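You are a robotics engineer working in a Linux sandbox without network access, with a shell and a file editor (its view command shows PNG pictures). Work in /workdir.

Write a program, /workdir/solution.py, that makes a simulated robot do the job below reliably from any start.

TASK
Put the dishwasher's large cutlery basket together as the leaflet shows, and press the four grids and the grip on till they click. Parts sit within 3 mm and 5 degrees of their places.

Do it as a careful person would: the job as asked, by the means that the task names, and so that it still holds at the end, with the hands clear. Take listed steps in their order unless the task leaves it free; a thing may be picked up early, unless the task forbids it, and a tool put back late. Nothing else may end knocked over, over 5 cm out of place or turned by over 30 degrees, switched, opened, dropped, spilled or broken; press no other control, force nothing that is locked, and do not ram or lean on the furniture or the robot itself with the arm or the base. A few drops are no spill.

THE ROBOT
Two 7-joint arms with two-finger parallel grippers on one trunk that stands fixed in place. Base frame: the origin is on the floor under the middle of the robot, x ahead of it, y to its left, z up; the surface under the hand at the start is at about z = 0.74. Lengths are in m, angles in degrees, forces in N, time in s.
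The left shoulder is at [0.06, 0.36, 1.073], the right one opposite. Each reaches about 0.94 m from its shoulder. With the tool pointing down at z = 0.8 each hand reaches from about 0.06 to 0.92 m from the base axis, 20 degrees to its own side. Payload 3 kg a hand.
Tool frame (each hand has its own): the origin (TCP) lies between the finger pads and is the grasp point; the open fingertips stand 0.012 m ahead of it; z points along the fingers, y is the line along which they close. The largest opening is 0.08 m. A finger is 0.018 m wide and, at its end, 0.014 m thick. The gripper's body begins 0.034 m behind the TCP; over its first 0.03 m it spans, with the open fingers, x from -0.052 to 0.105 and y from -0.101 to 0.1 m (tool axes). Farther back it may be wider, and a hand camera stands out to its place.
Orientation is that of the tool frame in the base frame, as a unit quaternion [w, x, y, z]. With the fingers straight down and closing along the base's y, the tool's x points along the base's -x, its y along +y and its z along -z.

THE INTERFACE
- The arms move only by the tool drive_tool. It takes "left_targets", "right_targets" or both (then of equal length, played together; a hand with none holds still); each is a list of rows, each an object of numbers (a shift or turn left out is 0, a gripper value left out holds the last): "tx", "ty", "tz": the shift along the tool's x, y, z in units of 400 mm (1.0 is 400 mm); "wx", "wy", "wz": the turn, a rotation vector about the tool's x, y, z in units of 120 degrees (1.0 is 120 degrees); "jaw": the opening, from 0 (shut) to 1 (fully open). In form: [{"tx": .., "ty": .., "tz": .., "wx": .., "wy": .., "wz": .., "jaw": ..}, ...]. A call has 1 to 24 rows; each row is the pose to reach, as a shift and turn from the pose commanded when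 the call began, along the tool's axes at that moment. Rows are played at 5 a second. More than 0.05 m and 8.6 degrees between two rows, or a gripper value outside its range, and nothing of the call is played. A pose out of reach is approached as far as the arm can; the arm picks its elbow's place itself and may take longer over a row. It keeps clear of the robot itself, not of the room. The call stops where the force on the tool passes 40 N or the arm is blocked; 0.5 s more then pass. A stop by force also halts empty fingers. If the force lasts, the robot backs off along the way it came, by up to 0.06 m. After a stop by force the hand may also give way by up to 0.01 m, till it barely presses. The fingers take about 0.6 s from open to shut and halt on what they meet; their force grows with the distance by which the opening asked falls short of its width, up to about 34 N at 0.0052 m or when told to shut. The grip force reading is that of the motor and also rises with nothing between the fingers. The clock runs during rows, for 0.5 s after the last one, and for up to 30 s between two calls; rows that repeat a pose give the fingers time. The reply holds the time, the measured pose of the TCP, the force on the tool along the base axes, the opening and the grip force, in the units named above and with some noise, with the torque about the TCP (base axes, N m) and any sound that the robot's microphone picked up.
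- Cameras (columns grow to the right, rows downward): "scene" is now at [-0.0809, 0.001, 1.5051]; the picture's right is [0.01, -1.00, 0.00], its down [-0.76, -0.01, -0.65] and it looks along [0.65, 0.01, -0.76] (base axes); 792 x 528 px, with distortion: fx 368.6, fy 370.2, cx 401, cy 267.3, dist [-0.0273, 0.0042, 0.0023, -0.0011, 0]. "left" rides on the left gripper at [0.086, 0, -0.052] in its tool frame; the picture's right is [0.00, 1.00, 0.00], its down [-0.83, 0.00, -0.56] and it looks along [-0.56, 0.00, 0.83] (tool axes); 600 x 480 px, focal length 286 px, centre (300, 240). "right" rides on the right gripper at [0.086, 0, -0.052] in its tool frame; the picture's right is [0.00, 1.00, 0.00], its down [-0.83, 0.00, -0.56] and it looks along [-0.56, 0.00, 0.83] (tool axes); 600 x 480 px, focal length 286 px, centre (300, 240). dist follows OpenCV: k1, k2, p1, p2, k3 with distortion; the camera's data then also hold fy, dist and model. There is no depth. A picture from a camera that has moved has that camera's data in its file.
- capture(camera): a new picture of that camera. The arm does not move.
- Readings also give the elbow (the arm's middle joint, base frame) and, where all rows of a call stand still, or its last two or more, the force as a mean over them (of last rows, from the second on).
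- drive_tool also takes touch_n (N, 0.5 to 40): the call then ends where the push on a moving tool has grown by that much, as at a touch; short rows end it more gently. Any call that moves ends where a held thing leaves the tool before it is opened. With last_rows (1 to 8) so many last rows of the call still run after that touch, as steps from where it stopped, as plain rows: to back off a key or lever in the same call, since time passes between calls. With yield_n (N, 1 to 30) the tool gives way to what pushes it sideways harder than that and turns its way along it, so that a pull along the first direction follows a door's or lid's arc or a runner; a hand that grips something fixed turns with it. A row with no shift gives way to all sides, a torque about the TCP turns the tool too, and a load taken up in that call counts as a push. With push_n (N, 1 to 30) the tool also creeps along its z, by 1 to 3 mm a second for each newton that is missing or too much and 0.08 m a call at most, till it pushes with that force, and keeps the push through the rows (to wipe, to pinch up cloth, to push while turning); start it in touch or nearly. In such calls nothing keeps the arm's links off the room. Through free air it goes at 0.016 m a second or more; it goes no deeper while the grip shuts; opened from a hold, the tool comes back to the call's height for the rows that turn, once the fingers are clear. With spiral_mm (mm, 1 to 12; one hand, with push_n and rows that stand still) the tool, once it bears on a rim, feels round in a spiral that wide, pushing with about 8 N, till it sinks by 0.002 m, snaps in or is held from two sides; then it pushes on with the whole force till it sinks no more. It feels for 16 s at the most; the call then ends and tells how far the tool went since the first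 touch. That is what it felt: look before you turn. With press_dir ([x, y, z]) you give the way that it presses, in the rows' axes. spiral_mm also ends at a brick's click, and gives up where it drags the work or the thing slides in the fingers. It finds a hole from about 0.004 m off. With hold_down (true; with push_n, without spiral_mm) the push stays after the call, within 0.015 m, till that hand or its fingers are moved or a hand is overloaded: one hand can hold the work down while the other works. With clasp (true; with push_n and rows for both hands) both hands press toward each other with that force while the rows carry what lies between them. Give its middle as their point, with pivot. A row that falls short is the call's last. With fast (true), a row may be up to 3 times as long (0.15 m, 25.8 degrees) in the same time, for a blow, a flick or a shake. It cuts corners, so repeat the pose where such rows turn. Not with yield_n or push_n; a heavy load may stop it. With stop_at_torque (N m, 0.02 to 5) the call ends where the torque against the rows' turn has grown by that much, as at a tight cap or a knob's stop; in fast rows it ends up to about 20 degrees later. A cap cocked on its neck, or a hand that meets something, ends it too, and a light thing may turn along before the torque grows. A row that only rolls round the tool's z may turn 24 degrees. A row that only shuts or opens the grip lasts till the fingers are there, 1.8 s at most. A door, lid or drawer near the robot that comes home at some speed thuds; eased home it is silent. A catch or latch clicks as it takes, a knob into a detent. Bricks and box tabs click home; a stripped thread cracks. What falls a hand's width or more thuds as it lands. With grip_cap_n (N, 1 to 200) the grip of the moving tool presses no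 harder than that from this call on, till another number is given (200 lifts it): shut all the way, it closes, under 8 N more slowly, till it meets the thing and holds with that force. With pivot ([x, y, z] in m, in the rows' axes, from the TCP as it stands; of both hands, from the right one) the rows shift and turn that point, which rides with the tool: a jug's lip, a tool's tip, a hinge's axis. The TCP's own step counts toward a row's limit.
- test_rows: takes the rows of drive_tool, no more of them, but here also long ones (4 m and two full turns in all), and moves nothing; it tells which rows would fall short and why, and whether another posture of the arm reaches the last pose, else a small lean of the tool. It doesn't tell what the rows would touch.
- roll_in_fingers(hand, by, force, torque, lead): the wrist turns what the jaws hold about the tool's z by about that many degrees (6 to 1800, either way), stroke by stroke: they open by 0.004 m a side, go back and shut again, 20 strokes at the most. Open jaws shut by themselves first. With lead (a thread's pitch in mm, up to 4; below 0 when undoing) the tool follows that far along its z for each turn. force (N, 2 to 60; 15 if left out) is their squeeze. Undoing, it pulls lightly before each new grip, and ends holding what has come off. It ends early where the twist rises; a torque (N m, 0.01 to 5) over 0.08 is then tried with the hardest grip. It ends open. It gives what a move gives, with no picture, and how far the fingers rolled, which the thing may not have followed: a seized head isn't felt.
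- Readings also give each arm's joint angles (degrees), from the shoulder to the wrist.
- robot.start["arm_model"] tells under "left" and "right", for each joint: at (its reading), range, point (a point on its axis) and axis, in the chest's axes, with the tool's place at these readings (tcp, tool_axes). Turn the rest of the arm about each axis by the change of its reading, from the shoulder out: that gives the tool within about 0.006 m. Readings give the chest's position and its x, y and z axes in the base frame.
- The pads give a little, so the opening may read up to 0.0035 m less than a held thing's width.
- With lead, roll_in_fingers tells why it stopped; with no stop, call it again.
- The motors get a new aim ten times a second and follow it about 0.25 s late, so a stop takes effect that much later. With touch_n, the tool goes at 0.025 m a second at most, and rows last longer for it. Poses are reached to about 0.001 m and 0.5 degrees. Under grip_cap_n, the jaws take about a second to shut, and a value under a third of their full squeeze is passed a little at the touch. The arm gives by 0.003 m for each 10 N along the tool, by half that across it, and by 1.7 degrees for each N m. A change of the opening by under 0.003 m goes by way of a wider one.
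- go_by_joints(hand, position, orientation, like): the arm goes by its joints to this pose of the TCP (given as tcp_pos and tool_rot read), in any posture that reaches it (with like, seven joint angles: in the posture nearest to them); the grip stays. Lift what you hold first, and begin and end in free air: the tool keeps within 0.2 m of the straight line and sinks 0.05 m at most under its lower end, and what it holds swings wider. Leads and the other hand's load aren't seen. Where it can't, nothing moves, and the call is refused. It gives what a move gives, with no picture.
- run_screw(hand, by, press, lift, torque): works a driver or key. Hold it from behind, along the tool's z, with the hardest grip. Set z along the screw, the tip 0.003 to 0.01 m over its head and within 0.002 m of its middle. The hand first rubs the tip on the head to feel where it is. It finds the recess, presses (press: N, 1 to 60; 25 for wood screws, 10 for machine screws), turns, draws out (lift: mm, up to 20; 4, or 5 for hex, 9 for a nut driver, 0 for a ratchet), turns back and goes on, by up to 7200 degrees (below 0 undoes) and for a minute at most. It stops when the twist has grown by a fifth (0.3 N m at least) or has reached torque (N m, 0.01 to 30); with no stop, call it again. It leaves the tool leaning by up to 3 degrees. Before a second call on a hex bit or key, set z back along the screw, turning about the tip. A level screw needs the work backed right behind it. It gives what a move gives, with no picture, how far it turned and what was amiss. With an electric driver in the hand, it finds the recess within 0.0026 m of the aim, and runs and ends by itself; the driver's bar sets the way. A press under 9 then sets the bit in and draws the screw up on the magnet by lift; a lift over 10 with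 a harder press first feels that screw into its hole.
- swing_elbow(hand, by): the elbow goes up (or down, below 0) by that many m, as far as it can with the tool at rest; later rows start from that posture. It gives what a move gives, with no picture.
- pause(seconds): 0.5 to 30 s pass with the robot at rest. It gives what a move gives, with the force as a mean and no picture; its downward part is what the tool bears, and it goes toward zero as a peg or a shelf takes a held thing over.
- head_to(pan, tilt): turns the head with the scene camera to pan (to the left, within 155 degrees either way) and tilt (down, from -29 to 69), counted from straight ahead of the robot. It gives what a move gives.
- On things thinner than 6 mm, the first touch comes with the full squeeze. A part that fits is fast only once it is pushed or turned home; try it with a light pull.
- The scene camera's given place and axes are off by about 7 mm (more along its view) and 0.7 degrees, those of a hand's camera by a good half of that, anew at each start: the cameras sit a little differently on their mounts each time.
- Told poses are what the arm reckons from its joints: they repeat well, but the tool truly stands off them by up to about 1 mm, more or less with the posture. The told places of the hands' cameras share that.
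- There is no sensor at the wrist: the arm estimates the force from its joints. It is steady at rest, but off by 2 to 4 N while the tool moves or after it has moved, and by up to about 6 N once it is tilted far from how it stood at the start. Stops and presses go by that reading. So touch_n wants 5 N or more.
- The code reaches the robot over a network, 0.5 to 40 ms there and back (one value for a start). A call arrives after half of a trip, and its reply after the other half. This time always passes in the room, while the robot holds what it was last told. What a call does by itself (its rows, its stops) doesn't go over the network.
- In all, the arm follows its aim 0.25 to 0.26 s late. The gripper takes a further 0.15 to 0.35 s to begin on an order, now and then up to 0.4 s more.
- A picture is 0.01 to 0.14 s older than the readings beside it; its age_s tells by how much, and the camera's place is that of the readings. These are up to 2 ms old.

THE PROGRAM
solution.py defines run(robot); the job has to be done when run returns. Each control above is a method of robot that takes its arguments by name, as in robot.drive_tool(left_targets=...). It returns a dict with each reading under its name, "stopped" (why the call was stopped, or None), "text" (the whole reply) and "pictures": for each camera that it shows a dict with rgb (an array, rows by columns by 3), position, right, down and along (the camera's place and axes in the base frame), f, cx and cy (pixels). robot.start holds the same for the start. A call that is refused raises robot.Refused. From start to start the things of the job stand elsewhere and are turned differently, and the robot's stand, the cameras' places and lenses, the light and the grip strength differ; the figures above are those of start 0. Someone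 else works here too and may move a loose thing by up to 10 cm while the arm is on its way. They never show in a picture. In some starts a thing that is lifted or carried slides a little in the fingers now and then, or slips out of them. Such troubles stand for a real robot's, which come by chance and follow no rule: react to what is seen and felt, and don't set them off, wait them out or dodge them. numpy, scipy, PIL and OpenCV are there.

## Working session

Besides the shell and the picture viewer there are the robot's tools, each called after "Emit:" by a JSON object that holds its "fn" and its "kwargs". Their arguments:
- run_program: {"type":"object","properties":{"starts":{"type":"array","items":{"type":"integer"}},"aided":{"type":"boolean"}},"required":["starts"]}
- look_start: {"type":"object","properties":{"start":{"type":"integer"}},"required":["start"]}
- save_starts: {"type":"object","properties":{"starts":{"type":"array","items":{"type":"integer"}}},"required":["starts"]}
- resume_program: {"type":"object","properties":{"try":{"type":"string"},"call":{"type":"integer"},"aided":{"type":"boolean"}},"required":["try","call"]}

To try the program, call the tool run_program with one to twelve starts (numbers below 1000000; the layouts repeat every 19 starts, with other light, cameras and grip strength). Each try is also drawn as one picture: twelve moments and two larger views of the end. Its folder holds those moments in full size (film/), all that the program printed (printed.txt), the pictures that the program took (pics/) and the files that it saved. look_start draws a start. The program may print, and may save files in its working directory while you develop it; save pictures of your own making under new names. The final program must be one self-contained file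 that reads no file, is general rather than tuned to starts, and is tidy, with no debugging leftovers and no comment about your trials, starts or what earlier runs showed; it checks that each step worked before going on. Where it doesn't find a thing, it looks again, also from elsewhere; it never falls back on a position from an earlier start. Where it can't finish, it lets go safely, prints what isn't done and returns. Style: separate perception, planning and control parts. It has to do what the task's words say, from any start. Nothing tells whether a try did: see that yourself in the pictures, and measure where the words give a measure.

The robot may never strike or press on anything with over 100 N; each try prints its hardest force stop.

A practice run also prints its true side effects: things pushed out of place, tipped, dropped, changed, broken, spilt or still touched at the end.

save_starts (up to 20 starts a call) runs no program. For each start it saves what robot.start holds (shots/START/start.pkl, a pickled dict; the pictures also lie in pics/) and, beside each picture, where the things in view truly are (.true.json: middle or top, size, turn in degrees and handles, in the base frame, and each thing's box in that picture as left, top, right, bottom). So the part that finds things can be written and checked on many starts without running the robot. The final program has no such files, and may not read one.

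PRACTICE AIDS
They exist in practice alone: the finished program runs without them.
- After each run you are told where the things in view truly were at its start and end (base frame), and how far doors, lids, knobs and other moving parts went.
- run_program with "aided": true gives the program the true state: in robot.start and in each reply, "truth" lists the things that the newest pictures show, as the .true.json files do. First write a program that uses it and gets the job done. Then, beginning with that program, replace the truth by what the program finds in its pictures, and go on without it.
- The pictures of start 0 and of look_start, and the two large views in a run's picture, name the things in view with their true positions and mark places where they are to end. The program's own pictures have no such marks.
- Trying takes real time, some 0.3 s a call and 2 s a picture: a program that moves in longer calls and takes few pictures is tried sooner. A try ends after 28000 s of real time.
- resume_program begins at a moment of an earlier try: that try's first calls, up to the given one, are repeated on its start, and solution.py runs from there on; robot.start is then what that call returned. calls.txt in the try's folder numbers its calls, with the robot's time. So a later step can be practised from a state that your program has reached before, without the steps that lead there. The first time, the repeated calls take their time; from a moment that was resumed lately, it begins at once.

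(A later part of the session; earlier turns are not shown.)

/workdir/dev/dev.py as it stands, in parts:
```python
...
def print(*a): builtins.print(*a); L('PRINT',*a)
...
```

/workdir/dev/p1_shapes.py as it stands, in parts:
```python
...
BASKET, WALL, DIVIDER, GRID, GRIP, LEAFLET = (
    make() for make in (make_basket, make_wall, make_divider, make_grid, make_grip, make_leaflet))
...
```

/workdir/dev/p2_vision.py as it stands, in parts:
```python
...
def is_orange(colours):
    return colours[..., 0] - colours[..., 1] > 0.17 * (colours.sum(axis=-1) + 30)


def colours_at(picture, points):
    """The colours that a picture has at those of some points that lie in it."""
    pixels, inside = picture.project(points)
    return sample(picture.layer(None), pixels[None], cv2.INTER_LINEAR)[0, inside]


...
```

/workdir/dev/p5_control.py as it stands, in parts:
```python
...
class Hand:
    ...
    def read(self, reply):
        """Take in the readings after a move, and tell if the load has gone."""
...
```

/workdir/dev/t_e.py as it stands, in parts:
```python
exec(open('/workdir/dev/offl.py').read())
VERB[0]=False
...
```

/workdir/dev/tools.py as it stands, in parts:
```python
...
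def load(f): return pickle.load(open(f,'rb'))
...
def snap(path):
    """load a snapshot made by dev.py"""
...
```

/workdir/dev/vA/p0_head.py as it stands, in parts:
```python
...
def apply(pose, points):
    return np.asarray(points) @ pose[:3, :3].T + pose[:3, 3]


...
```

```bash
cd /workdir/dev; sed -n 355,440p p2_vision.py; sed -n 155,325p p4_planning.py; cat offl.py; ls ../runs/042_start17 | tr '\n' ' ' | cut -c1-1500
```

```text
def track(pictures, kind, pose, sigma, others, frame=None, heights=(0,), riders=()):
    """Fit a thing that is either where it was thought to be, or up to some 2 cm and 20 degrees from there."""
    def best():
        return max(bodies, key=lambda body: body.merit * (1.05 if body is bodies[0] else 1.0))

    frame = upright_at(pose) if frame is None else frame
    starts, bodies, covers = [pose], [], Body(kind.shape, Estimate(pose)).carrying(riders)
    for radius, angle in ((7.5 * MM, 4), (20 * MM, 8 if kind is BASKET else 20)):
        for picture in pictures:
            starts += likely_poses(picture, kind, pose, [*others, *covers], radius, angle, frame, heights)[:3]
            for rider in riders:
                starts += likely_poses(picture, rider, pose, others, radius, angle, frame, heights)[:2]
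        starts = distinct(starts, MM, 1)
        bodies += [fitted_from(pictures, kind, start, sigma, others, riders) for start in starts[len(bodies):]]
        heights = ((best().pose - pose)[:3, 3] @ frame[:3, 2],) if len(heights) > 1 else heights
    return best()


def screened(camera, points, hulls):
    """Which points are hidden from a camera's pose behind any of the hulls?"""
    points = np.atleast_2d(points)
    return np.any([ray_hits(hull, camera[:3, 3], points)[0] for hull in hulls] + [np.zeros(len(points))], axis=0)


def search(picture, kind, rest, centres, yaws, radius, count, hulls, tone):
    """The likeliest poses of a thing that rests like `rest` within a radius of any of the centres."""
    results, chosen = [], []
    thin = np.ptp(kind.hull.bounds, axis=0) < 6 * MM      # seen edge-on, a plate looks like any line
    for x, y in centres:
        sight = apply(shift(x, y) @ rest, kind.middle) - picture.pose[:3, 3]
        sight /= np.linalg.norm(sight)
        turns = [yaw for yaw in yaws if np.all(np.abs(sight @ (turn("z", yaw) @ rest)[:3, :3])[thin] > 0.25)]
        results += scan(picture, kind.hull, shift(x, y) @ rest, shift(x, y), radius, 5 * MM, turns, tone=tone)
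    for score, pose in sorted(results, key=lambda result: -result[0]):
        if score < 0.15 or len(chosen) == count:
            break
        if (all(np.linalg.norm((pose - other)[:3, 3]) > 0.02 for other in chosen)
                and not screened(picture.pose, apply(pose, kind.middle), hulls)[0]):
            chosen.append(pose)
    return chosen


def busy_cells(picture, cells, height, hulls):
    """The cells of the table, 0.1 m wide, over which a lattice shows at a height."""
    ticks = np.linspace(-0.045, 0.045, 7)
    spread_out = np.array([(x, y, height) for x in ticks for y in ticks])
    chosen = []
    for cell in cells:
        points = spread_out + np.r_[cell, 0]
        pixels, inside = picture.project(points)
        busy = sample(picture.layer("busy", 3), pixels[None], cv2.INTER_LINEAR)[0] > 13
        if np.any(busy & inside & ~screened(picture.pose, points, hulls)):
            chosen.append(cell)
    return chosen


def is_orange(colours):
    return colours[..., 0] - colours[..., 1] > 0.17 * (colours.sum(axis=-1) + 30)


def colours_at(picture, points):
    """The colours that a picture has at those of some points that lie in it."""
    pixels, inside = picture.project(points)
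    return sample(picture.layer(None), pixels[None], cv2.INTER_LINEAR)[0, inside]


def orange_spots(picture, height):
    """Middles of the orange patches in a picture, taken to lie at a height."""
    mask = cv2.morphologyEx(is_orange(picture.layer(None, 0.8)).astype(np.uint8), cv2.MORPH_CLOSE, np.ones((5, 5)))
    _, _, stats, middles = cv2.connectedComponentsWithStats(mask)
    spots = []
    for area, middle in zip(stats[1:, cv2.CC_STAT_AREA], middles[1:]):
        ray = picture.pose[:3, :3] @ np.r_[(middle - picture.centre) / picture.focal, 1]
        depth = (height - picture.pose[2, 3]) / min(ray[2], -0.01)
        if area * (depth / picture.focal[0]) ** 2 > 2e-4 and depth < 1.2:
            spots.append((picture.pose[:3, 3] + depth * ray)[:2])
    return spots


def slot_shows(picture, pose):
    """Is the underside of a grip at a pose striped along its length, as it is by the slot?"""
    lines = [apply(pose, np.linspace((-0.024, y, 0), (0.024, y, 0), 17)) for y in np.arange(-4, 5) * MM]
    reds = [np.median(colours[:, 0]) for colours in (colours_at(picture, line) for line in lines) if len(colours)]
    return min(reds, default=0) < 0.82 * max(reds, default=0)
            yield tool


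def places_to_look(place, basket):
    """Spots, with the yaw to look from, for a part that fell at a place: there, and at each side of the basket."""
    ahead = bearing("left" if place[1] > 0 else "right", place)
    sides = [basket @ turn("z", yaw) @ shift(x=-0.09 if yaw % 180 else -0.14) for yaw in range(0, 360, 90)]
    sides = sorted(((*side[:2, 3], yaw_of(side)) for side in sides), key=lambda side: np.hypot(*side[:2] - place[:2]))
    there = [(*place[:2], ahead + yaw) for yaw in (0, 70, -70)]
    return there[:1] + sides[:2] + there[1:] + sides[2:]


class Grasp:
    """A way to take a part, given by the tool's poses in the part's frame after and before the fingers close.

    They come down `play` wider than the part, and still get hold of it if a touch stops them `leeway` short.
    """

    def __init__(self, hold, approach, width, cost, play=0.02, leeway=3 * MM):
        self.hold, self.approach, self.width, self.cost, self.leeway = hold, approach, width, cost, leeway
        self.opening = min(width + play, WIDE)

    def resembles(self, other):
        """Do the fingers come down in much the same places?"""
        return self.width == other.width and apart(self.hold, other.hold)[0] < 0.01


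@functools.lru_cache(maxsize=None)
def top_grasps(kind):
    """The ways to take a part from above, as it is to be set, the plainest first.

    The tool may close across it, lean in the plane between its fingers, sit off the middle, or come rolled, in
    which case the part turns to the pads as they close.
    """
    ways = [(across, 0, 0.0) for across in range(len(kind.widths))]
    if kind is GRIP:
        ways += [(0, roll, offset) for roll in (0, 12, -12) for offset in (0, 0.02, -0.02) if roll or offset]
    grasps, leans = [], (0, 8, -8, 14, -14, 20, -20, 28, -28, -40)
    for (across, roll, offset), lean, flip in itertools.product(ways, leans, (0, 180)):
        height = kind.tips + (12 * np.cos(lean * DEG) + 9 * np.sin(abs(lean) * DEG) + 0.35 * abs(roll)) * MM
        hold = tool_pose((offset, 0, height), flip + 90 * across, lean)
        cost = abs(lean) + 2 * abs(roll) + 800 * abs(offset) + 400 * kind.widths[across] * across
        grasps.append(Grasp(hold, rolled(np.eye(4), roll) @ hold, kind.widths[across], cost))
    return sorted(grasps, key=lambda grasp: grasp.cost)


@functools.lru_cache(maxsize=None)
def face_grasps(kind):
    """The ways to take a plate that lies flat, which leave its top free: by its side edges, or by a pair of ribs."""
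    width, sideways, back = (58.2, (0,), 6) if kind is DIVIDER else (10.6, (37, -37), 10)
    holds = [turn("z", face) @ tool_pose(np.array([x, -back, z]) * MM, 90, 90)
             for z in (30, 44, 18, 6) for x in sideways for face in (0, 180)]
    return [Grasp(hold, hold, width * MM, abs(hold[2, 3] / MM - 30) / 2, 0.009, 8 * MM) for hold in holds]


def attitude_of(part):
    """How a part lies: its turn in a level frame whose x runs along the edge that it has rolled about."""
    rise = np.abs(part.pose[2, :2])
    edge = part.pose[:2, int(part.kind is GRID and rise[0] > rise[1] + 0.1)]
    return turn("z", -np.arctan2(edge[1], edge[0]) / DEG) @ shift(*-part.pose[:3, 3]) @ part.pose


def lying_grasps(part):
    """The ways to take a grid or a grip as it lies after a fall: like an upright grip, but a grid only by its ends."""
    rest = part.kind.resting(attitude_of(part))
    length, breadth = np.ptp(part.kind.hull.bounds, axis=0)[np.abs(rest[:2, :3]).argmax(axis=1)]
    base = inverse(rest) @ shift(z=max(TABLE, apply(rest, part.kind.middle)[2] - 0.016))
    return [Grasp(base @ grasp.hold, base @ grasp.approach, length if grasp.width > 0.05 else breadth, grasp.cost)
            for grasp in top_grasps(GRIP) if part.kind is GRIP or grasp.width > 0.05]


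def meeting_poses(giver):
    """Where a hand holds out a plate, half upright, for the other one to take."""
    return both_ways(shift(0.42, 0.03 * SIDES[giver], 0.96) @ turn("x", 45 * SIDES[giver]))


def strain(side, tool, height, cloud, fingers_shape=None):
    """How hard it is for a hand to come down to a pose from a height above it; infinite if it can't.

    A pose so low that the hand would meet a tray's rim, if one were there, is a last resort.
    """
    reach = min(slack(side, tool), slack(side, raised(tool, height)))
    if reach <= 0 or lean_of(tool @ DOWN) >= 55:
        return np.inf
    room = clearance(cloud, tool, fingers_shape)
    if room < 4 * MM and clearance(cloud, tool, fingers_shape, 0.003) < 4 * MM:
        return np.inf
    awkward = abs(heading(side, tool)[1] + 10) / 30 + 100 * (room < 4 * MM)
    return 1000 * (max(0.02 - reach, 0) + max(0.02 - room, 0)) + awkward


def plan_setting(side, kind, hold, goals, cloud):
    """The best of the goals for a part that the tool holds at `hold`: (strain, goal, height of the release).

    A divider slides down the last bit by itself, which keeps the palm off the handle.
    """
    def rating(goal, height):
        tool = raised(goal @ hold, height)
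        return strain(side, tool, kind.depth + 0.06 - height, cloud) + 1500 * (height - heights[0])

    heights = (0.018, 0.03, 0.042) if kind is DIVIDER else (0.0,)
    rated = [(rating(goal, height), goal, height) for goal in goals for height in heights]
    return min(rated, key=lambda each: each[0])


def plan_transfer(part, goals, cloud, sides=SIDES, grasps=None):
    """The best hand and grasp to take a part to one of the goals: (strain, side, grasp)."""
    best = (np.inf, None, None)
    for grasp, side in itertools.product(grasps or top_grasps(part.kind), sides):
        total = grasp.cost + 15 * part.tried.count((side, grasp))
        total += 20 * sum(grasp.resembles(failed) for _, failed in part.tried)
        if total < best[0]:
            total += strain(side, part.pose @ grasp.approach, LOOK_HEIGHT + 0.1, cloud, fingers(grasp.opening))
        if total < best[0]:
            total += plan_setting(side, part.kind, grasp.hold, goals, cloud)[0]
        if total < best[0]:
            best = (total, side, grasp)
    return best


def free_places(cloud):
    """Shifts to bare spots of the table in front of the robot, the roomiest and handiest first."""
    tree = cKDTree(cloud[:, :2])
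    spots = sorted(itertools.product(np.arange(0.38, 0.7, 0.04), np.arange(-0.24, 0.2, 0.04)),
                   key=lambda spot: abs(spot[0] - 0.48) + abs(spot[1]) - 3 * min(tree.query(spot)[0], 0.13))
    return [shift(*spot) for spot in spots if tree.query(spot)[0] > 0.07][:12]


def plan_relay(part, goals, cloud):
    """For a part that no one grasp takes to a goal: the poses on the table where it can be taken anew."""
    for place, yaw in itertools.product(free_places(cloud), (0, 90, 45, 135)):
        stop = place @ turn("z", yaw) @ part.kind.resting()
        if (plan_transfer(Thing(part.kind, stop), goals, cloud)[0] < 30
                and plan_transfer(part, both_ways(stop), cloud)[0] < np.inf):
            return both_ways(stop)
    return None


def plan_righting(part, cloud):
    """For a grid or a grip that lies rolled over: the poses just above the table at which to let go of it.

    From there it tips toward upright. Where no grasp can turn it so far, it is first taken nearer as it lies.
    """
    def stops(roll, height):
        return [place @ turn("z", yaw) @ part.kind.resting(turn("x", roll) @ attitude, height)
                for place in places for yaw in range(0, 360, 30)]

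    def gets_to(thing, goals, effort=np.inf):
        return plan_transfer(thing, goals, cloud, SIDES, lying_grasps(thing))[0] < effort

    def tipping(thing):
        return next((goals for goals in tipped if gets_to(thing, goals, 130)), None)

    attitude, places = attitude_of(part), free_places(cloud)[:4]
    back = np.copysign(68 if part.kind is GRIP else 80, attitude[1, 2])
    tipped = [stops(back, height) for height in (0.016, 0.03, 0.042)]
    nearer = ([stop] for stop in stops(0, 0) if gets_to(part, [stop]) and tipping(Thing(part.kind, stop)))
    return tipping(part) or next(nearer, None)


def plan_handover(plate, goals, cloud):
    """For a plate that lies flat: (strain, the hand that picks it up, its pose). A divider may go either way up."""
    poses = [plate.pose] + [plate.pose @ shift(z=2 * plate.kind.middle[2]) @ turn("y", 180)] * (plate.kind is DIVIDER)
    options = []
    for giver in SIDES:
        onward = plan_transfer(Thing(plate.kind, meeting_poses(giver)[0]), goals, cloud, [opposite(giver)])[0]
        options += [(onward + plan_transfer(Thing(plate.kind, pose, plate.tried), meeting_poses(giver), cloud, [giver],
                                            face_grasps(plate.kind))[0], giver, pose) for pose in poses]
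    return min(options, key=lambda option: option[0])


# offline replay of pictures from runs without the harness
exec(open('/workdir/dev/tools.py').read())
import json
_track=track; VERB=[True]
def track(pictures,kind,pose,*a,**k):
    b=_track(pictures,kind,pose,*a,**k)
    if VERB[0]: print('      track',kind.name,vec(inverse(pose)@b.pose),'%.2f/%.2f/%d'%(b.support,b.weakest,b.count))
    return b
_fit=fit; last=[]
def fit(p,b,*a):
    o=_fit(p,b,*a); last[:]=[x for x in b if x.estimate.sigma is not None]; return o
class Run:
    def __init__(s,name):
        s.d='/workdir/runs/%s/pics/'%name; s.mount={k:Estimate(np.eye(4)) for k in SIDES}; cache='/tmp/cal_%s.pkl'%name
        if not os.path.exists(cache):
            VERB[0]=False; S=Scene(); names=sorted(os.path.basename(f)[:-4] for f in glob.glob(s.d+'*.png'))[4:]
            S.measure_basket(s.pic(names[0])[0],anywhere=True)
            for side in ('right','left'):
                ns=[n for n in names[1:9] if side in n][:4]
                print(ns,S.calibrate(s.mount[side],[s.pic(n)[0] for n in ns]),vec(s.mount[side].pose))
            pickle.dump(({k:(m.pose,m.error) for k,m in s.mount.items()},S.basket.pose),open(cache,'wb')); VERB[0]=True
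        m,s.basket=load(cache)
        for k in m: s.mount[k].pose,s.mount[k].error=m[k]
    def pic(s,n):
        j=json.load(open(s.d+n+'.json')); j['rgb']=np.ascontiguousarray(cv2.imread(s.d+n+'.png')[...,::-1]); p=Picture(j,s.mount[n[4:]]); t=p.told@inverse(CAMERA)
        p.blinds=[Body(fingers(.08),Estimate(t)),Body(KNUCKLES,Estimate(t))]; return p,t
    def pair(s,own,obs,gap):
        (a,ta),(b,tb)=s.pic(own),s.pic(obs)
        for p,t,g,t2,g2 in ((a,ta,gap,tb,.08),(b,tb,.08,ta,gap)):
            p.blinds=[Body(x,Estimate(q)) for x,q in ((fingers(g),t),(KNUCKLES,t),(fingers(g2),t2),(PALM,t2))]
        return [a,b],ta
    def scene(s,n,flip=0):
        S=Scene(); S.basket=Thing(BASKET,s.basket@turn('z',180*flip)); S.fitted=STEPS[:n]; return S
def q(): return ['%.2f/%.2f/%d'%(x.support,x.weakest,x.count) for x in last]
c005_scene.png c008_right.png c011_right.png c014_right.png c017_right.png c020_right.png c023_left.png c028_left.png c031_left.png c034_left.png c037_left.png c040_left.png c043_left.png c054_right.png c055_left.png c059_right.png c060_left.png c064_right.png c065_left.png c068_left.png c071_left.png c074_left.png c085_left.png c088_left.png c091_left.png c094_left.png c104_right.png c105_left.png c111_right.png c112_left.png c115_left.png c118_left.png c128_right.png c129_left.png c135_right.png c136_left.png c139_left.png c142_left.png c152_right.png c153_left.png c159_right.png c160_left.png c166_right.png c169_right.png c191_right.png c192_left.png c201_right.png c202_left.png c210_right.png c211_left.png c219_right.png c220_left.png c229_right.png c230_left.png c238_right.png c239_left.png c248_right.png c249_left.png c258_right.png c259_left.png c267_right.png c268_left.png c276_right.png c277_left.png c286_right.png c287_left.png c295_right.png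 c296_left.png c305_right.png c306_left.png c315_right.png c316_left.png c326_right.png c327_left.png c335_right.png c336_left.png c345_right.png c346_left.png c356_right.png c357_left.png c364_right.png c365_left.png c374_right.png c375_left.png c385_right.png c386_left.png c392_right.png c393_left.png c402_right.png c403_left.png c411_right.png c412_left.png c421_right.png c422_left.png c431_right.png c432_left.png c442_right.png c443_left.png c451_right.png c452_left.png c461_right.png c462_left.png c472_right.png c473_left.p
```

```bash
cd /workdir/runs/042_start17; grep -n -i "detect\|confirm\|Trying\|DROP\|drop" printed.txt | tail -70 | cut -c1-230
```

```text
1:Trying again: the divider slipped out of the left hand.
2:Trying again: the divider doesn't go in.
3:Trying again: the divider doesn't go in.
4:Trying again: the divider doesn't go in.
5:Trying again: the divider doesn't go in.
6:Trying again: the divider doesn't go in.
7:Trying again: the grid slipped out of the right hand.
8:Trying again: the grid slipped out of the right hand.
9:Trying again: the grip slipped out of the right hand.
10:Trying again: the fingers didn't get hold of the grip.
11:Trying again: the fingers didn't get hold of the grip.
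12:Trying again: the fingers didn't get hold of the grip.
13:Trying again: a grip isn't where it was.
14:Trying again: a grip isn't where it was.
15:Trying again: the fingers didn't get hold of the grip.
16:Trying again: a grip isn't where it was.
17:Trying again: the fingers didn't get hold of the grip.
18:Trying again: the fingers didn't get hold of the grip.
19:Trying again: a grip isn't where it was.
```

```bash
cd /workdir/runs/042_start17; ls | grep -v "^c[0-9]" | tr '\n' ' ' | tail -c 2200; echo; cat /workdir/dev/dev.py | head -70
```

```text
kl truth028.pkl truth031.pkl truth034.pkl truth037.pkl truth040.pkl truth043.pkl truth054.pkl truth055.pkl truth059.pkl truth060.pkl truth064.pkl truth065.pkl truth068.pkl truth071.pkl truth074.pkl truth085.pkl truth088.pkl truth091.pkl truth094.pkl truth104.pkl truth105.pkl truth111.pkl truth112.pkl truth115.pkl truth118.pkl truth128.pkl truth129.pkl truth135.pkl truth136.pkl truth139.pkl truth142.pkl truth152.pkl truth153.pkl truth159.pkl truth160.pkl truth166.pkl truth169.pkl truth191.pkl truth192.pkl truth201.pkl truth202.pkl truth210.pkl truth211.pkl truth219.pkl truth220.pkl truth229.pkl truth230.pkl truth238.pkl truth239.pkl truth248.pkl truth249.pkl truth258.pkl truth259.pkl truth267.pkl truth268.pkl truth276.pkl truth277.pkl truth286.pkl truth287.pkl truth295.pkl truth296.pkl truth305.pkl truth306.pkl truth315.pkl truth316.pkl truth326.pkl truth327.pkl truth335.pkl truth336.pkl truth345.pkl truth346.pkl truth356.pkl truth357.pkl truth364.pkl truth365.pkl truth374.pkl truth375.pkl truth385.pkl truth386.pkl truth392.pkl truth393.pkl truth402.pkl truth403.pkl truth411.pkl truth412.pkl truth421.pkl truth422.pkl truth431.pkl truth432.pkl truth442.pkl truth443.pkl truth451.pkl truth452.pkl truth461.pkl truth462.pkl truth472.pkl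 truth473.pkl truth480.pkl truth481.pkl truth490.pkl truth491.pkl truth501.pkl truth502.pkl truth508.pkl truth509.pkl truth518.pkl truth519.pkl truth527.pkl truth528.pkl truth536.pkl truth537.pkl truth540.pkl truth545.pkl truth548.pkl truth562.pkl truth567.pkl truth570.pkl truth573.pkl truth583.pkl truth584.pkl truth592.pkl truth595.pkl truth605.pkl truth606.pkl truth614.pkl truth617.pkl truth629.pkl truth630.pkl truth639.pkl truth642.pkl truth653.pkl truth656.pkl truth661.pkl truth664.pkl truth674.pkl truth675.pkl truth683.pkl truth686.pkl truth689.pkl truth702.pkl truth705.pkl truth708.pkl truth711.pkl truth720.pkl truth723.pkl truth734.pkl truth737.pkl truth746.pkl truth749.pkl truth755.pkl truth758.pkl truth761.pkl truth764.pkl truth767.pkl truth770.pkl truth773.pkl truth776.pkl truth785.pkl truth788.pkl truth791.pkl truth794.pkl truth797.pkl truth806.pkl truth809.pkl truth818.pkl truth821.pkl truth824.pkl truth827.pkl truth836.pkl 


# ---- dev harness ----
import pickle, time, io, traceback, builtins
np.set_printoptions(precision=2,suppress=True,linewidth=200)
_log=open('log.txt','w'); _st=dict(n=0,t=0,truth=None,pics=0); _t0=time.time()
def vec(T): return to_vector(T)/spread(1,1)
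def L(*a): builtins.print(*a,file=_log,flush=True)
def print(*a): builtins.print(*a); L('PRINT',*a)
_G={n:v for n,v in list(globals().items()) if isinstance(v,Kind)}
_G.update({n+'.'+a:getattr(v,a) for n,v in list(_G.items()) for a in ('shape','hull')}); _G['PALM']=PALM; _G['KNUCKLES']=KNUCKLES
_IDS={id(v):n for n,v in _G.items()}
def _flat(o):
    if isinstance(o,Picture): return ('Picture',{k:_flat(v) for k,v in o.__dict__.items() if k!='_layers'})
    if id(o) in _IDS: return ('G',_IDS[id(o)])
    if id(o) in _st.setdefault('rgb',{}): return ('rgb',_st['rgb'][id(o)][0])
    if isinstance(o,(_Robot,Grasp)) or callable(o): return None
    if type(o).__name__ in ('Scene','Thing','Estimate','Body','Shape','Hand','Job'): return (type(o).__name__,{**{k:_flat(v) for k,v in o.__dict__.items()},'_id':id(o)})
    if isinstance(o,set): return ('set',[_flat(v) for v in o])
    if isinstance(o,(list,tuple)): return ('list',[_flat(v) for v in o])
    if isinstance(o,dict): return ('dict',{k:_flat(v) for k,v in o.items()})
    return o
class _Robot:
    def __init__(s,r): s.r=r; s.start=r.start; s.Refused=r.Refused
    def __getattr__(s,name):
        def call(**k):
            _st['n']+=1
            try: r=getattr(s.r,name)(**k)
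            except s.Refused as e: L('   %d REFUSED'%_st['n'],name,e); raise
            if name=='capture':
                c=k['camera']; a=r['pictures'][c]['rgb']; _st.setdefault('rgb',{})[id(a)]=('%03d_%s'%(_st['n'],c),a); _st['pics']+=1; cv2.imwrite('c%03d_%s.png'%(_st['n'],c),a[...,::-1],[cv2.IMWRITE_PNG_COMPRESSION,1])
                if r.get('truth'): _st['truth']=r['truth']; pickle.dump(r['truth'],open('truth%03d.pkl'%_st['n'],'wb'))
                L('   %d pic %s'%(_st['n'],c),*[l for l in r['text'].split('\n') if 'heard' in l])
            elif name=='test_rows':
                if 'fall short' in r['text']: L('   %d test'%_st['n'],r['text'][:170])
            else:
                side='left' if 'left_targets' in k or k.get('hand')=='left' else 'right'
                extra=[l for l in r['text'].split('\n') if not l.startswith(('left_','right_','time','chest','head pan','truth')) and 'joints allow' not in l]
                q=shift(*r[side+'_tcp_pos']); q[:3,:3]=Rotation.from_quat(np.roll(r[side+'_tool_rot'],-1)).as_matrix()
                L('   %d %s t=%.0f n=%d p=%s y=%.0f l=%.0f F=%s g=%.1f %s'%(_st['n'],side[0] if name=='drive_tool' else name,r['time'],len(k.get(side+'_targets',())),np.round(q[:3,3]*1000,1),heading(side,q)[0],lean_of(q@DOWN),np.round(r[side+'_contact_force']),r[side+'_finger_gap']*1000,'T%g'%k['touch_n'] if 'touch_n' in k else ''),*[e[:150] for e in extra],np.round(r[side+'_joint angles'])[[0,1,2,4,5]].astype(int))
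                _st['t']=r['time']
            return r
        return call
_NAMES={'basket':'large','handle wall':'handle wall','divider':'small','grid':'spoon','grip':'handle grip'}
def _err(kind,pose):
    c=apply(pose,kind.shape.bounds.mean(0)); T=[o for o in _st['truth'] or () if o['name'].startswith(_NAMES.get(kind.name,'?')) and 'centre' in o]
    if not T: return ''
    o=min(T,key=lambda o:np.linalg.norm(c-o['centre']))
    return 'err %s %.1f'%(np.round((c-o['centre'])*1000,1),(yaw_of(pose)-o.get('yaw',0)+90)%180-90)
def _d(t): return '%s %s yaw %.1f lean %.1f %s'%(t.kind.name,np.round(t.pose[:3,3]*1000,1),yaw_of(t.pose),lean_of(t.pose),_err(t.kind,t.pose))
_fit=fit; _last=[]
def fit(pictures,bodies,*a):
    o=_fit(pictures,bodies,*a); _last[:]=[b for b in bodies if b.estimate.sigma is not None]; return o
_track=track
def track(pictures,kind,pose,*a,**k):
    b=_track(pictures,kind,pose,*a,**k); L('      track',kind.name,vec(inverse(pose)@b.pose),'%.2f/%.2f/%d'%(b.support,b.weakest,b.count)); return b
def _wrap(name,show):
    f=getattr(Scene,name)
    def g(self,*a):
        pickle.dump(_flat([name,self,*a]),open('s%03d_%s%s.pkl'%(_st['n'],name,'_'+a[1].name.split()[-1] if name=='detect' else ''),'wb')); t=time.process_time()
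        r=f(self,*a); L('  >',name,'%.1fs'%(time.process_time()-t),show(self,r,*a)); return r
    setattr(Scene,name,g)
def _q(): return ' '.join('%.2f/%.2f/%d'%(b.support,b.weakest,b.count) for b in _last)
_wrap('detect',lambda s,r,p,k:k.name+''.join('\n        '+_d(t) for t in r))
_wrap('confirm',lambda s,r,t,p:'%s %s'%(r,_d(t)))
_wrap('calibrate',lambda s,r,m,p:'%s %s %s %s'%(r,vec(m.pose),_q(),_d(s.basket)))
_wrap('gauge',lambda s,r,p,t,tool:'%s %s sway %s\n        %s\n        %s'%(r is not None,_q(),vec(p[-1].sway.pose),_d(s.basket),_d(t)))
_wrap('measure_leaflet',lambda s,r,p:s.leaflet and _d(s.leaflet))
_mb=Scene.measure_basket
def _measure_basket(s,p,*a,**k):
```

```bash
cd /workdir/runs/042_start17; ls s6[89]* s[78]*; grep -n -A3 "> detect\|> confirm" log.txt | grep "grip" | tail -60 | cut -c1-200; cd ../042_start6; grep "PRINT\|> confirm\|^        grid" log.txt | tail -50 | cut -c1-180
```

```text
s683_detect_grip.pkl
s686_confirm.pkl
s689_confirm.pkl
s702_detect_grip.pkl
s705_confirm.pkl
s708_confirm.pkl
s711_confirm.pkl
s720_confirm.pkl
s723_confirm.pkl
s734_confirm.pkl
s737_confirm.pkl
s746_confirm.pkl
s749_confirm.pkl
s755_detect_grip.pkl
s758_confirm.pkl
s761_confirm.pkl
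s764_confirm.pkl
s767_detect_grip.pkl
s770_confirm.pkl
s773_confirm.pkl
s776_confirm.pkl
s785_confirm.pkl
s788_detect_grip.pkl
s791_confirm.pkl
s794_confirm.pkl
s797_confirm.pkl
s806_confirm.pkl
s809_confirm.pkl
s818_confirm.pkl
s821_detect_grip.pkl
s824_detect_grip.pkl
s827_confirm.pkl
s836_confirm.pkl
1187-      track grip [-16.6  -14.5    3.64  -4.11   0.34  -0.42] 0.91/0.88/116
1188:  > confirm 0.6s True grip [436.7 -33.5 868.9] yaw -169.8 lean 179.9 err [-95.4  28.5 112.9] -62.8
1200:  > confirm 0.2s True grip [436.3 -18.4 867.5] yaw -169.5 lean 179.6 err [-95.8  43.5 111.5] -62.5
1203-      track grip [ 0.03 -0.67  0.6  -8.7  -1.    0.69] 0.68/0.55/108
1205:  > confirm 0.9s True grip [439.4 -27.7 863.6] yaw -169.4 lean 179.4 err [-92.7  34.3 107.6] -62.4
1218:  > confirm 0.3s True grip [445.8 -37.9 862.7] yaw -167.3 lean 176.2 err [-85.7  24.2 106.7] -60.3
1221-      track grip [ 0.35  0.68 -0.16  4.9   2.76  2.06] 0.63/0.57/98
1223:  > confirm 0.7s True grip [452.9 -51.6 861.1] yaw -169.0 lean 177.5 err [-78.8  10.5 105.1] -62.0
1235:  > confirm 0.3s True grip [445.5 -45.  858.6] yaw -168.8 lean 177.7 err [-86.1  17.1 102.6] -61.8
1238-      track grip [ 0.48  0.25  0.9   2.16 -0.32 -0.28] 0.63/0.23/74
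1240:  > confirm 0.7s False grip [445.5 -45.  858.6] yaw -168.8 lean 177.7 err [-86.1  17.1 102.6] -61.8
1241-PRINT Trying again: a grip isn't where it was.
1242-== step 9 grip call 749 real 4080 cpu 1182
1243-  >> trace grip [445.5 -45.  858.6] yaw -168.8 lean 177.7 err [-86.1  17.1 102.6] -61.8
1249:  > detect 1.7s grip
1250-        grip [411.6 -27.2 861.3] yaw 9.7 lean 13.3 err [-120.2   33.   121.1] -63.3
1254:  > confirm 0.5s True grip [413.2 -25.1 856.7] yaw 10.7 lean 1.0 err [-118.7   36.9  116.7] -62.3
1255-  > way_up grip [413.5 -25.1 872.7] yaw 10.7 lean 179.0 err [-118.7   36.9  116.7] -62.3 {'centre': [0.532, -0.062, 0.748], 'yaw': 73.0, 'tilt': 0} [152, 155, 130, 105, 90, 86, 87, 87, 87, 87, 88
1256-  >> pick grip [413.5 -25.1 872.7] yaw 10.7 lean 179.0 err [-118.7   36.9  116.7] -62.3
1260:  > confirm 0.2s True grip [415.7 -21.8 870.8] yaw 11.7 lean 176.7 err [-116.8   40.2  114.8] -61.3
1263-      track grip [16.76 17.36 -0.7  -3.24 -1.99 -4.23] 0.70/0.51/72
1265:  > confirm 0.9s False grip [415.7 -21.8 870.8] yaw 11.7 lean 176.7 err [-116.8   40.2  114.8] -61.3
1266-PRINT Trying again: a grip isn't where it was.
1267-== step 9 grip call 764 real 4123 cpu 1193
1268-  >> trace grip [415.7 -21.8 870.8] yaw 11.7 lean 176.7 err [-116.8   40.2  114.8] -61.3
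1272:  > detect 1.7s grip
1273-        grip [407.1 -25.2 861.3] yaw 11.4 lean 4.6 err [-124.5   36.3  121.3] -61.6
1277:  > confirm 0.5s True grip [409.6 -23.6 857.6] yaw 10.4 lean 0.9 err [-122.2   38.5  117.6] -62.6
1278-  > way_up grip [409.9 -23.5 873.6] yaw 10.4 lean 179.1 err [-122.2   38.5  117.6] -62.6 {'centre': [0.532, -0.062, 0.748], 'yaw': 73.0, 'tilt': 0} [114, 107, 104, 100, 92, 86, 88, 90, 94, 104, 1
1279-  >> pick grip [409.9 -23.5 873.6] yaw 10.4 lean 179.1 err [-122.2   38.5  117.6] -62.6
1283:  > confirm 0.3s True grip [415.1 -22.6 872.8] yaw 9.3 lean 178.5 err [-116.7   39.4  116.8] -63.7
1286-      track grip [16.29 17.3   0.91  0.56  7.28  8.1 ] 0.70/0.43/69
1287:  > confirm 0.6s True grip [434.  -36.9 872.3] yaw 1.1 lean 171.3 err [-96.8  25.2 116.4] -71.9
1299:  > confirm 0.2s False grip [434.  -36.9 872.3] yaw 1.1 lean 171.3 err [-96.8  25.2 116.4] -71.9
1300-PRINT Trying again: a grip isn't where it was.
1301-== step 9 grip call 785 real 4171 cpu 1210
1302-  >> trace grip [434.  -36.9 872.3] yaw 1.1 lean 171.3 err [-96.8  25.2 116.4] -71.9
1306:  > detect 1.3s grip
1307-        grip [432.3 -22.5 861. ] yaw 9.8 lean 9.1 err [-99.4  38.3 120.9] -63.2
1311:  > confirm 0.5s True grip [441.  -17.3 853.8] yaw 9.7 lean 0.1 err [-91.1  44.7 113.8] -63.3
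1312-  > way_up grip [439.6  -9.5 861.8] yaw 9.7 lean 90.0 err [-91.1  44.7 113.8] -63.3 {'centre': [0.532, -0.062, 0.748], 'yaw': 73.0, 'tilt': 0} [152, 127, 95, 89, 86, 86, 85, 84, 87, 86, 86, 89, 1
1313-  >> pick grip [439.6  -9.5 861.8] yaw 9.7 lean 90.0 err [-91.1  44.7 113.8] -63.3
1317:  > confirm 0.2s True grip [445.2  -7.2 860.4] yaw 7.3 lean 90.0 err [-85.7  46.9 112.4] -65.7
1320-      track grip [ 0.46 -1.31 -1.32  6.36  2.42 -4.  ] 0.68/0.56/114
1322:  > confirm 0.8s True grip [458.5 -20.6 861. ] yaw 10.8 lean 90.0 err [-72.   33.5 113. ] -62.2
1334:  > confirm 0.2s True grip [452.6  -5.9 857.7] yaw 11.6 lean 90.0 err [-77.7  48.2 109.7] -61.4
1337-      track grip [-0.19  0.59 -0.57 11.86 -0.64  1.89] 0.64/0.38/98
1339:  > confirm 0.9s True grip [446.1 -16.4 853.1] yaw 10.9 lean 90.0 err [-84.4  37.7 105.1] -62.1
1351:  > confirm 0.2s False grip [446.1 -16.4 853.1] yaw 10.9 lean 90.0 err [-84.4  37.7 105.1] -62.1
1352-PRINT Trying again: a grip isn't where it was.
1353-== step 9 grip call 818 real 4252 cpu 1236
1354-  >> trace grip [446.1 -16.4 853.1] yaw 10.9 lean 90.0 err [-84.4  37.7 105.1] -62.1
1358:  > detect 1.1s grip
1362:  > detect 1.4s grip
1363-        grip [531.5 -63.7 741.5] yaw 73.2 lean 3.2 err [-0.2 -1.4  1.5] 0.2
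1367:  > confirm 0.5s True grip [532.2 -61.3 739.4] yaw 72.6 lean 1.9 err [ 0.3  0.9 -0.6] -0.4
1368-  > way_up grip [524.7 -58.7 747.4] yaw 72.6 lean 90.0 err [ 0.3  0.9 -0.6] -0.4 {'centre': [0.532, -0.062, 0.748], 'yaw': 73.0, 'tilt': 0} [144, 172, 184, 183, 180, 180, 180, 180, 180, 180, 178,
1369-  >> drag grip [524.7 -58.7 747.4] yaw 72.6 lean 90.0 err [ 0.3  0.9 -0.6] -0.4
1377:  > confirm 0.2s False grip [ 508.4 -116.2  747.4] yaw 72.6 lean 90.0 err [-14.9 -52.6  -0.6] 1.6
1378-PRINT FAILED 9 a grip isn't where it was
        grid [ 516.5 -167.8  744.4] yaw 14.5 lean 11.3 err [0.6 1.5 3.7] 0.5
  > confirm 1.1s True grid [ 515.8 -167.9  745.6] yaw 14.5 lean 11.7 err [-0.   1.5  4.9] 0.5
  > confirm 0.5s True grid [727.5 -62.7 738.8] yaw 173.0 lean 0.1 err [-0.5  1.3 -0.7] -0.0
  > confirm 1.0s True grid [727.4 -62.7 738.5] yaw 173.0 lean 0.3 err [-0.7  1.2 -1. ] 0.0
        grid [483.1 -41.6 888.1] yaw -152.4 lean 0.8 err [-0.8  1.5 -0.4] -0.4
  > confirm 0.6s True grid [ 688.4 -457.1  743.3] yaw 80.4 lean 0.0 err [-0.6  0.9 -0.2] 0.4
  > confirm 1.2s True grid [ 688.4 -457.7  743. ] yaw 80.4 lean 0.3 err [-0.6  0.3 -0.5] 0.4
        grid [452.8  13.2 892.2] yaw 28.1 lean 1.1 err [-1.   1.1 -0.3] 0.1
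  > confirm 0.5s True grid [ 514.4 -168.1  748.3] yaw 14.2 lean 11.7 err [-1.2  1.3  7.6] 0.2
  > confirm 1.6s False grid [ 514.4 -168.1  748.3] yaw 14.2 lean 11.7 err [-1.2  1.3  7.6] 0.2
PRINT Trying again: a grid isn't where it was.
        grid [ 517.3 -166.7  744.1] yaw 14.3 lean 10.4 err [1.6 2.4 3.3] 0.3
  > confirm 1.2s True grid [ 515.6 -167.4  746.6] yaw 14.5 lean 11.3 err [-0.1  1.9  5.8] 0.5
  > confirm 0.5s True grid [ 514.5 -168.5  748.2] yaw 14.4 lean 11.6 err [-1.1  0.9  7.5] 0.4
  > confirm 1.1s True grid [ 514.8 -168.2  747.6] yaw 14.3 lean 11.3 err [-0.9  1.2  6.8] 0.3
PRINT Trying again: the fingers didn't get hold of the grid.
  > confirm 0.5s True grid [ 514.9 -168.7  749. ] yaw 14.1 lean 11.5 err [-0.7  0.7  8.3] 0.1
  > confirm 1.4s False grid [ 514.9 -168.7  749. ] yaw 14.1 lean 11.5 err [-0.7  0.7  8.3] 0.1
PRINT Trying again: a grid isn't where it was.
        grid [ 513.9 -163.8  767.3] yaw 14.2 lean 167.8 err [-0.4  0.7  2.1] 0.2
  > confirm 1.1s True grid [ 514.3 -163.5  766.2] yaw 14.4 lean 168.4 err [-0.   1.1  1. ] 0.4
  > confirm 0.5s True grid [ 588.9 -153.8  738.9] yaw 127.4 lean 0.1 err [-0.1  1.2 -0.6] -0.6
PRINT Trying again: the grid had to be dragged into the open.
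  > confirm 0.5s True grid [ 590.  -154.3  738.3] yaw 127.4 lean 0.4 err [ 1.   0.6 -1.2] -0.6
  > confirm 0.9s True grid [ 590.  -154.9  737.8] yaw 127.4 lean 0.3 err [ 1.   0.2 -1.7] -0.6
PRINT Trying again: the grid slipped out of the left hand.
        grid [ 584.2 -149.1  760. ] yaw -56.7 lean 178.8 err [ 0.   2.  -4.5] -0.7
  > confirm 1.1s True grid [ 584.6 -149.8  758.3] yaw -56.5 lean 179.7 err [ 0.7  1.2 -6.2] -0.5
  > confirm 0.5s False grid [ 484.4 -163.1  766.2] yaw 14.4 lean 168.4 err [-25.9   3.5   2. ] -9.6
PRINT Trying again: a grid isn't where it was.
        grid [ 513.6 -167.2  744.1] yaw 23.8 lean 1.6 err [2.2 1.8 4.6] -0.2
  > confirm 1.2s True grid [ 511.6 -167.8  745.7] yaw 23.7 lean 0.4 err [0.5 1.2 6.2] -0.3
  > confirm 0.4s True grid [ 510.9 -167.6  747.1] yaw 23.7 lean 0.7 err [-0.   1.3  7.6] -0.3
  > confirm 0.9s True grid [ 511.1 -167.8  746.7] yaw 23.6 lean 0.3 err [0.2 1.1 7.2] -0.4
PRINT Trying again: the fingers didn't get hold of the grid.
  > confirm 0.4s True grid [ 510.8 -167.2  746.5] yaw 23.5 lean 0.3 err [-1.1  0.8  7. ] -0.5
  > confirm 1.1s True grid [ 511.8 -167.6  745.7] yaw 23.8 lean 1.0 err [-0.4  0.6  6.2] -0.2
PRINT Trying again: the fingers didn't get hold of the grid.
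  > confirm 0.5s True grid [ 511.4 -166.9  746.8] yaw 23.4 lean 0.2 err [-0.6  1.1  7.3] -0.6
  > confirm 0.9s True grid [ 511.6 -166.8  746.8] yaw 23.8 lean 0.3 err [-0.4  1.2  7.3] -0.2
PRINT Trying again: the fingers didn't get hold of the grid.
  > confirm 0.5s True grid [ 512.8 -167.4  746.5] yaw 23.5 lean 0.6 err [0.8 0.5 7. ] -0.5
PRINT Trying again: no grasp takes the grid to its place.
  > confirm 0.5s True grid [ 574.  -159.6  761.3] yaw -58.0 lean 179.2 err [-2.1  0.3 -3.2] -0.0
PRINT Trying again: the grid had to be dragged into the open.
  > confirm 0.4s True grid [ 576.9 -159.8  759.6] yaw -57.9 lean 179.6 err [ 0.9  0.3 -4.9] 0.1
  > confirm 1.0s True grid [ 576.6 -160.6  758.5] yaw -58.0 lean 179.7 err [ 0.6 -0.5 -6. ] 0.0
PRINT FAILED 7 the grid had to be turned over
PRINT done
PRINT calls 430 pics 93 sim 880 real 1995 cpu 472 blocked 0
```

```bash
cd /workdir/dev; cat > t_solid.py <<'EOF'
exec(open('/workdir/dev/offl.py').read())
VERB[0]=False
import re
def share(t,p,k=0.7):
    pts=t.kind.middle+k*(t.kind.skin-t.kind.middle)
    o=is_orange(colours_at(p,apply(t.pose,pts))); return o.mean() if len(o) else -1
for run in sorted(glob.glob('/workdir/runs/04[0-2]_start*')+glob.glob('/workdir/runs/03[3-8]_start*')):
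    out=[]
    for f in sorted(glob.glob(run+'/s*_confirm.pkl')):
        raw=load(f)
        if "'GRIP'" not in repr(raw[1][2])[:400]: continue
        try: _,S,t,pics=snap(f)
        except Exception as e: continue
        if t.kind is not GRIP: continue
        out.append('%s%s%.2f'%(os.path.basename(f)[1:4],'B' if t.on_basket else ':',share(t,pics[0])))
    if out: print(os.path.basename(run),' '.join(out),flush=True)
EOF
timeout 250 python3 t_solid.py
```

```text
038_start124 425:0.88 428:1.00
038_start126 344:0.88 347:1.00 362:0.92 365:0.98
040_start134 042:0.77 045:0.66 060:0.53 063:0.48
040_start8 040:1.00 046:1.00 061:1.00 064:1.00 082:0.99 096:0.93 099:1.00 117:0.92 120:1.00 181:1.00 184:1.00 203B0.00 206B0.00 212:0.47 221:1.00 232:1.00 235:1.00 250:1.00 253:1.00
041_start134 070:0.97 073:0.99 089:1.00 092:0.94 111:1.00 114:1.00 117:1.00 137:0.92 145:0.13 148:0.66 151:0.67 164:0.88 167:0.66 180:0.63
041_start3 124:1.00 127:1.00 146:1.00 149:0.00 152:0.00
041_start8 092:1.00 095:1.00 110:1.00 113:1.00 131:1.00 134:1.00 137:0.99 158:1.00 163:1.00 166:1.00 179:1.00 182:1.00 197:1.00 200:1.00 216:1.00 221:1.00 224:0.00 232:1.00 235:1.00 240:1.00 259:1.00 264:1.00 267:1.00
042_start10 381:0.90 384:0.99 400:0.94 403:1.00 406:1.00
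042_start13 322:1.00 325:1.00 339:1.00 340:1.00 343:1.00
042_start17 686:1.00 689:0.97 705B0.94 708B0.91 711B0.34 720B0.94 723B0.59 734B0.79 737B0.84 746B0.57 749B0.78 758B0.93 761B0.96 764B0.32 770B0.96 773B0.88 776B0.29 785B0.93 791B0.92 794B0.94 797B0.61 806B0.89 809B0.58 818B0.82 827:1.00 836:0.19
042_start2 439:1.00 442:0.99 458:1.00 461:1.00 464:0.99
```

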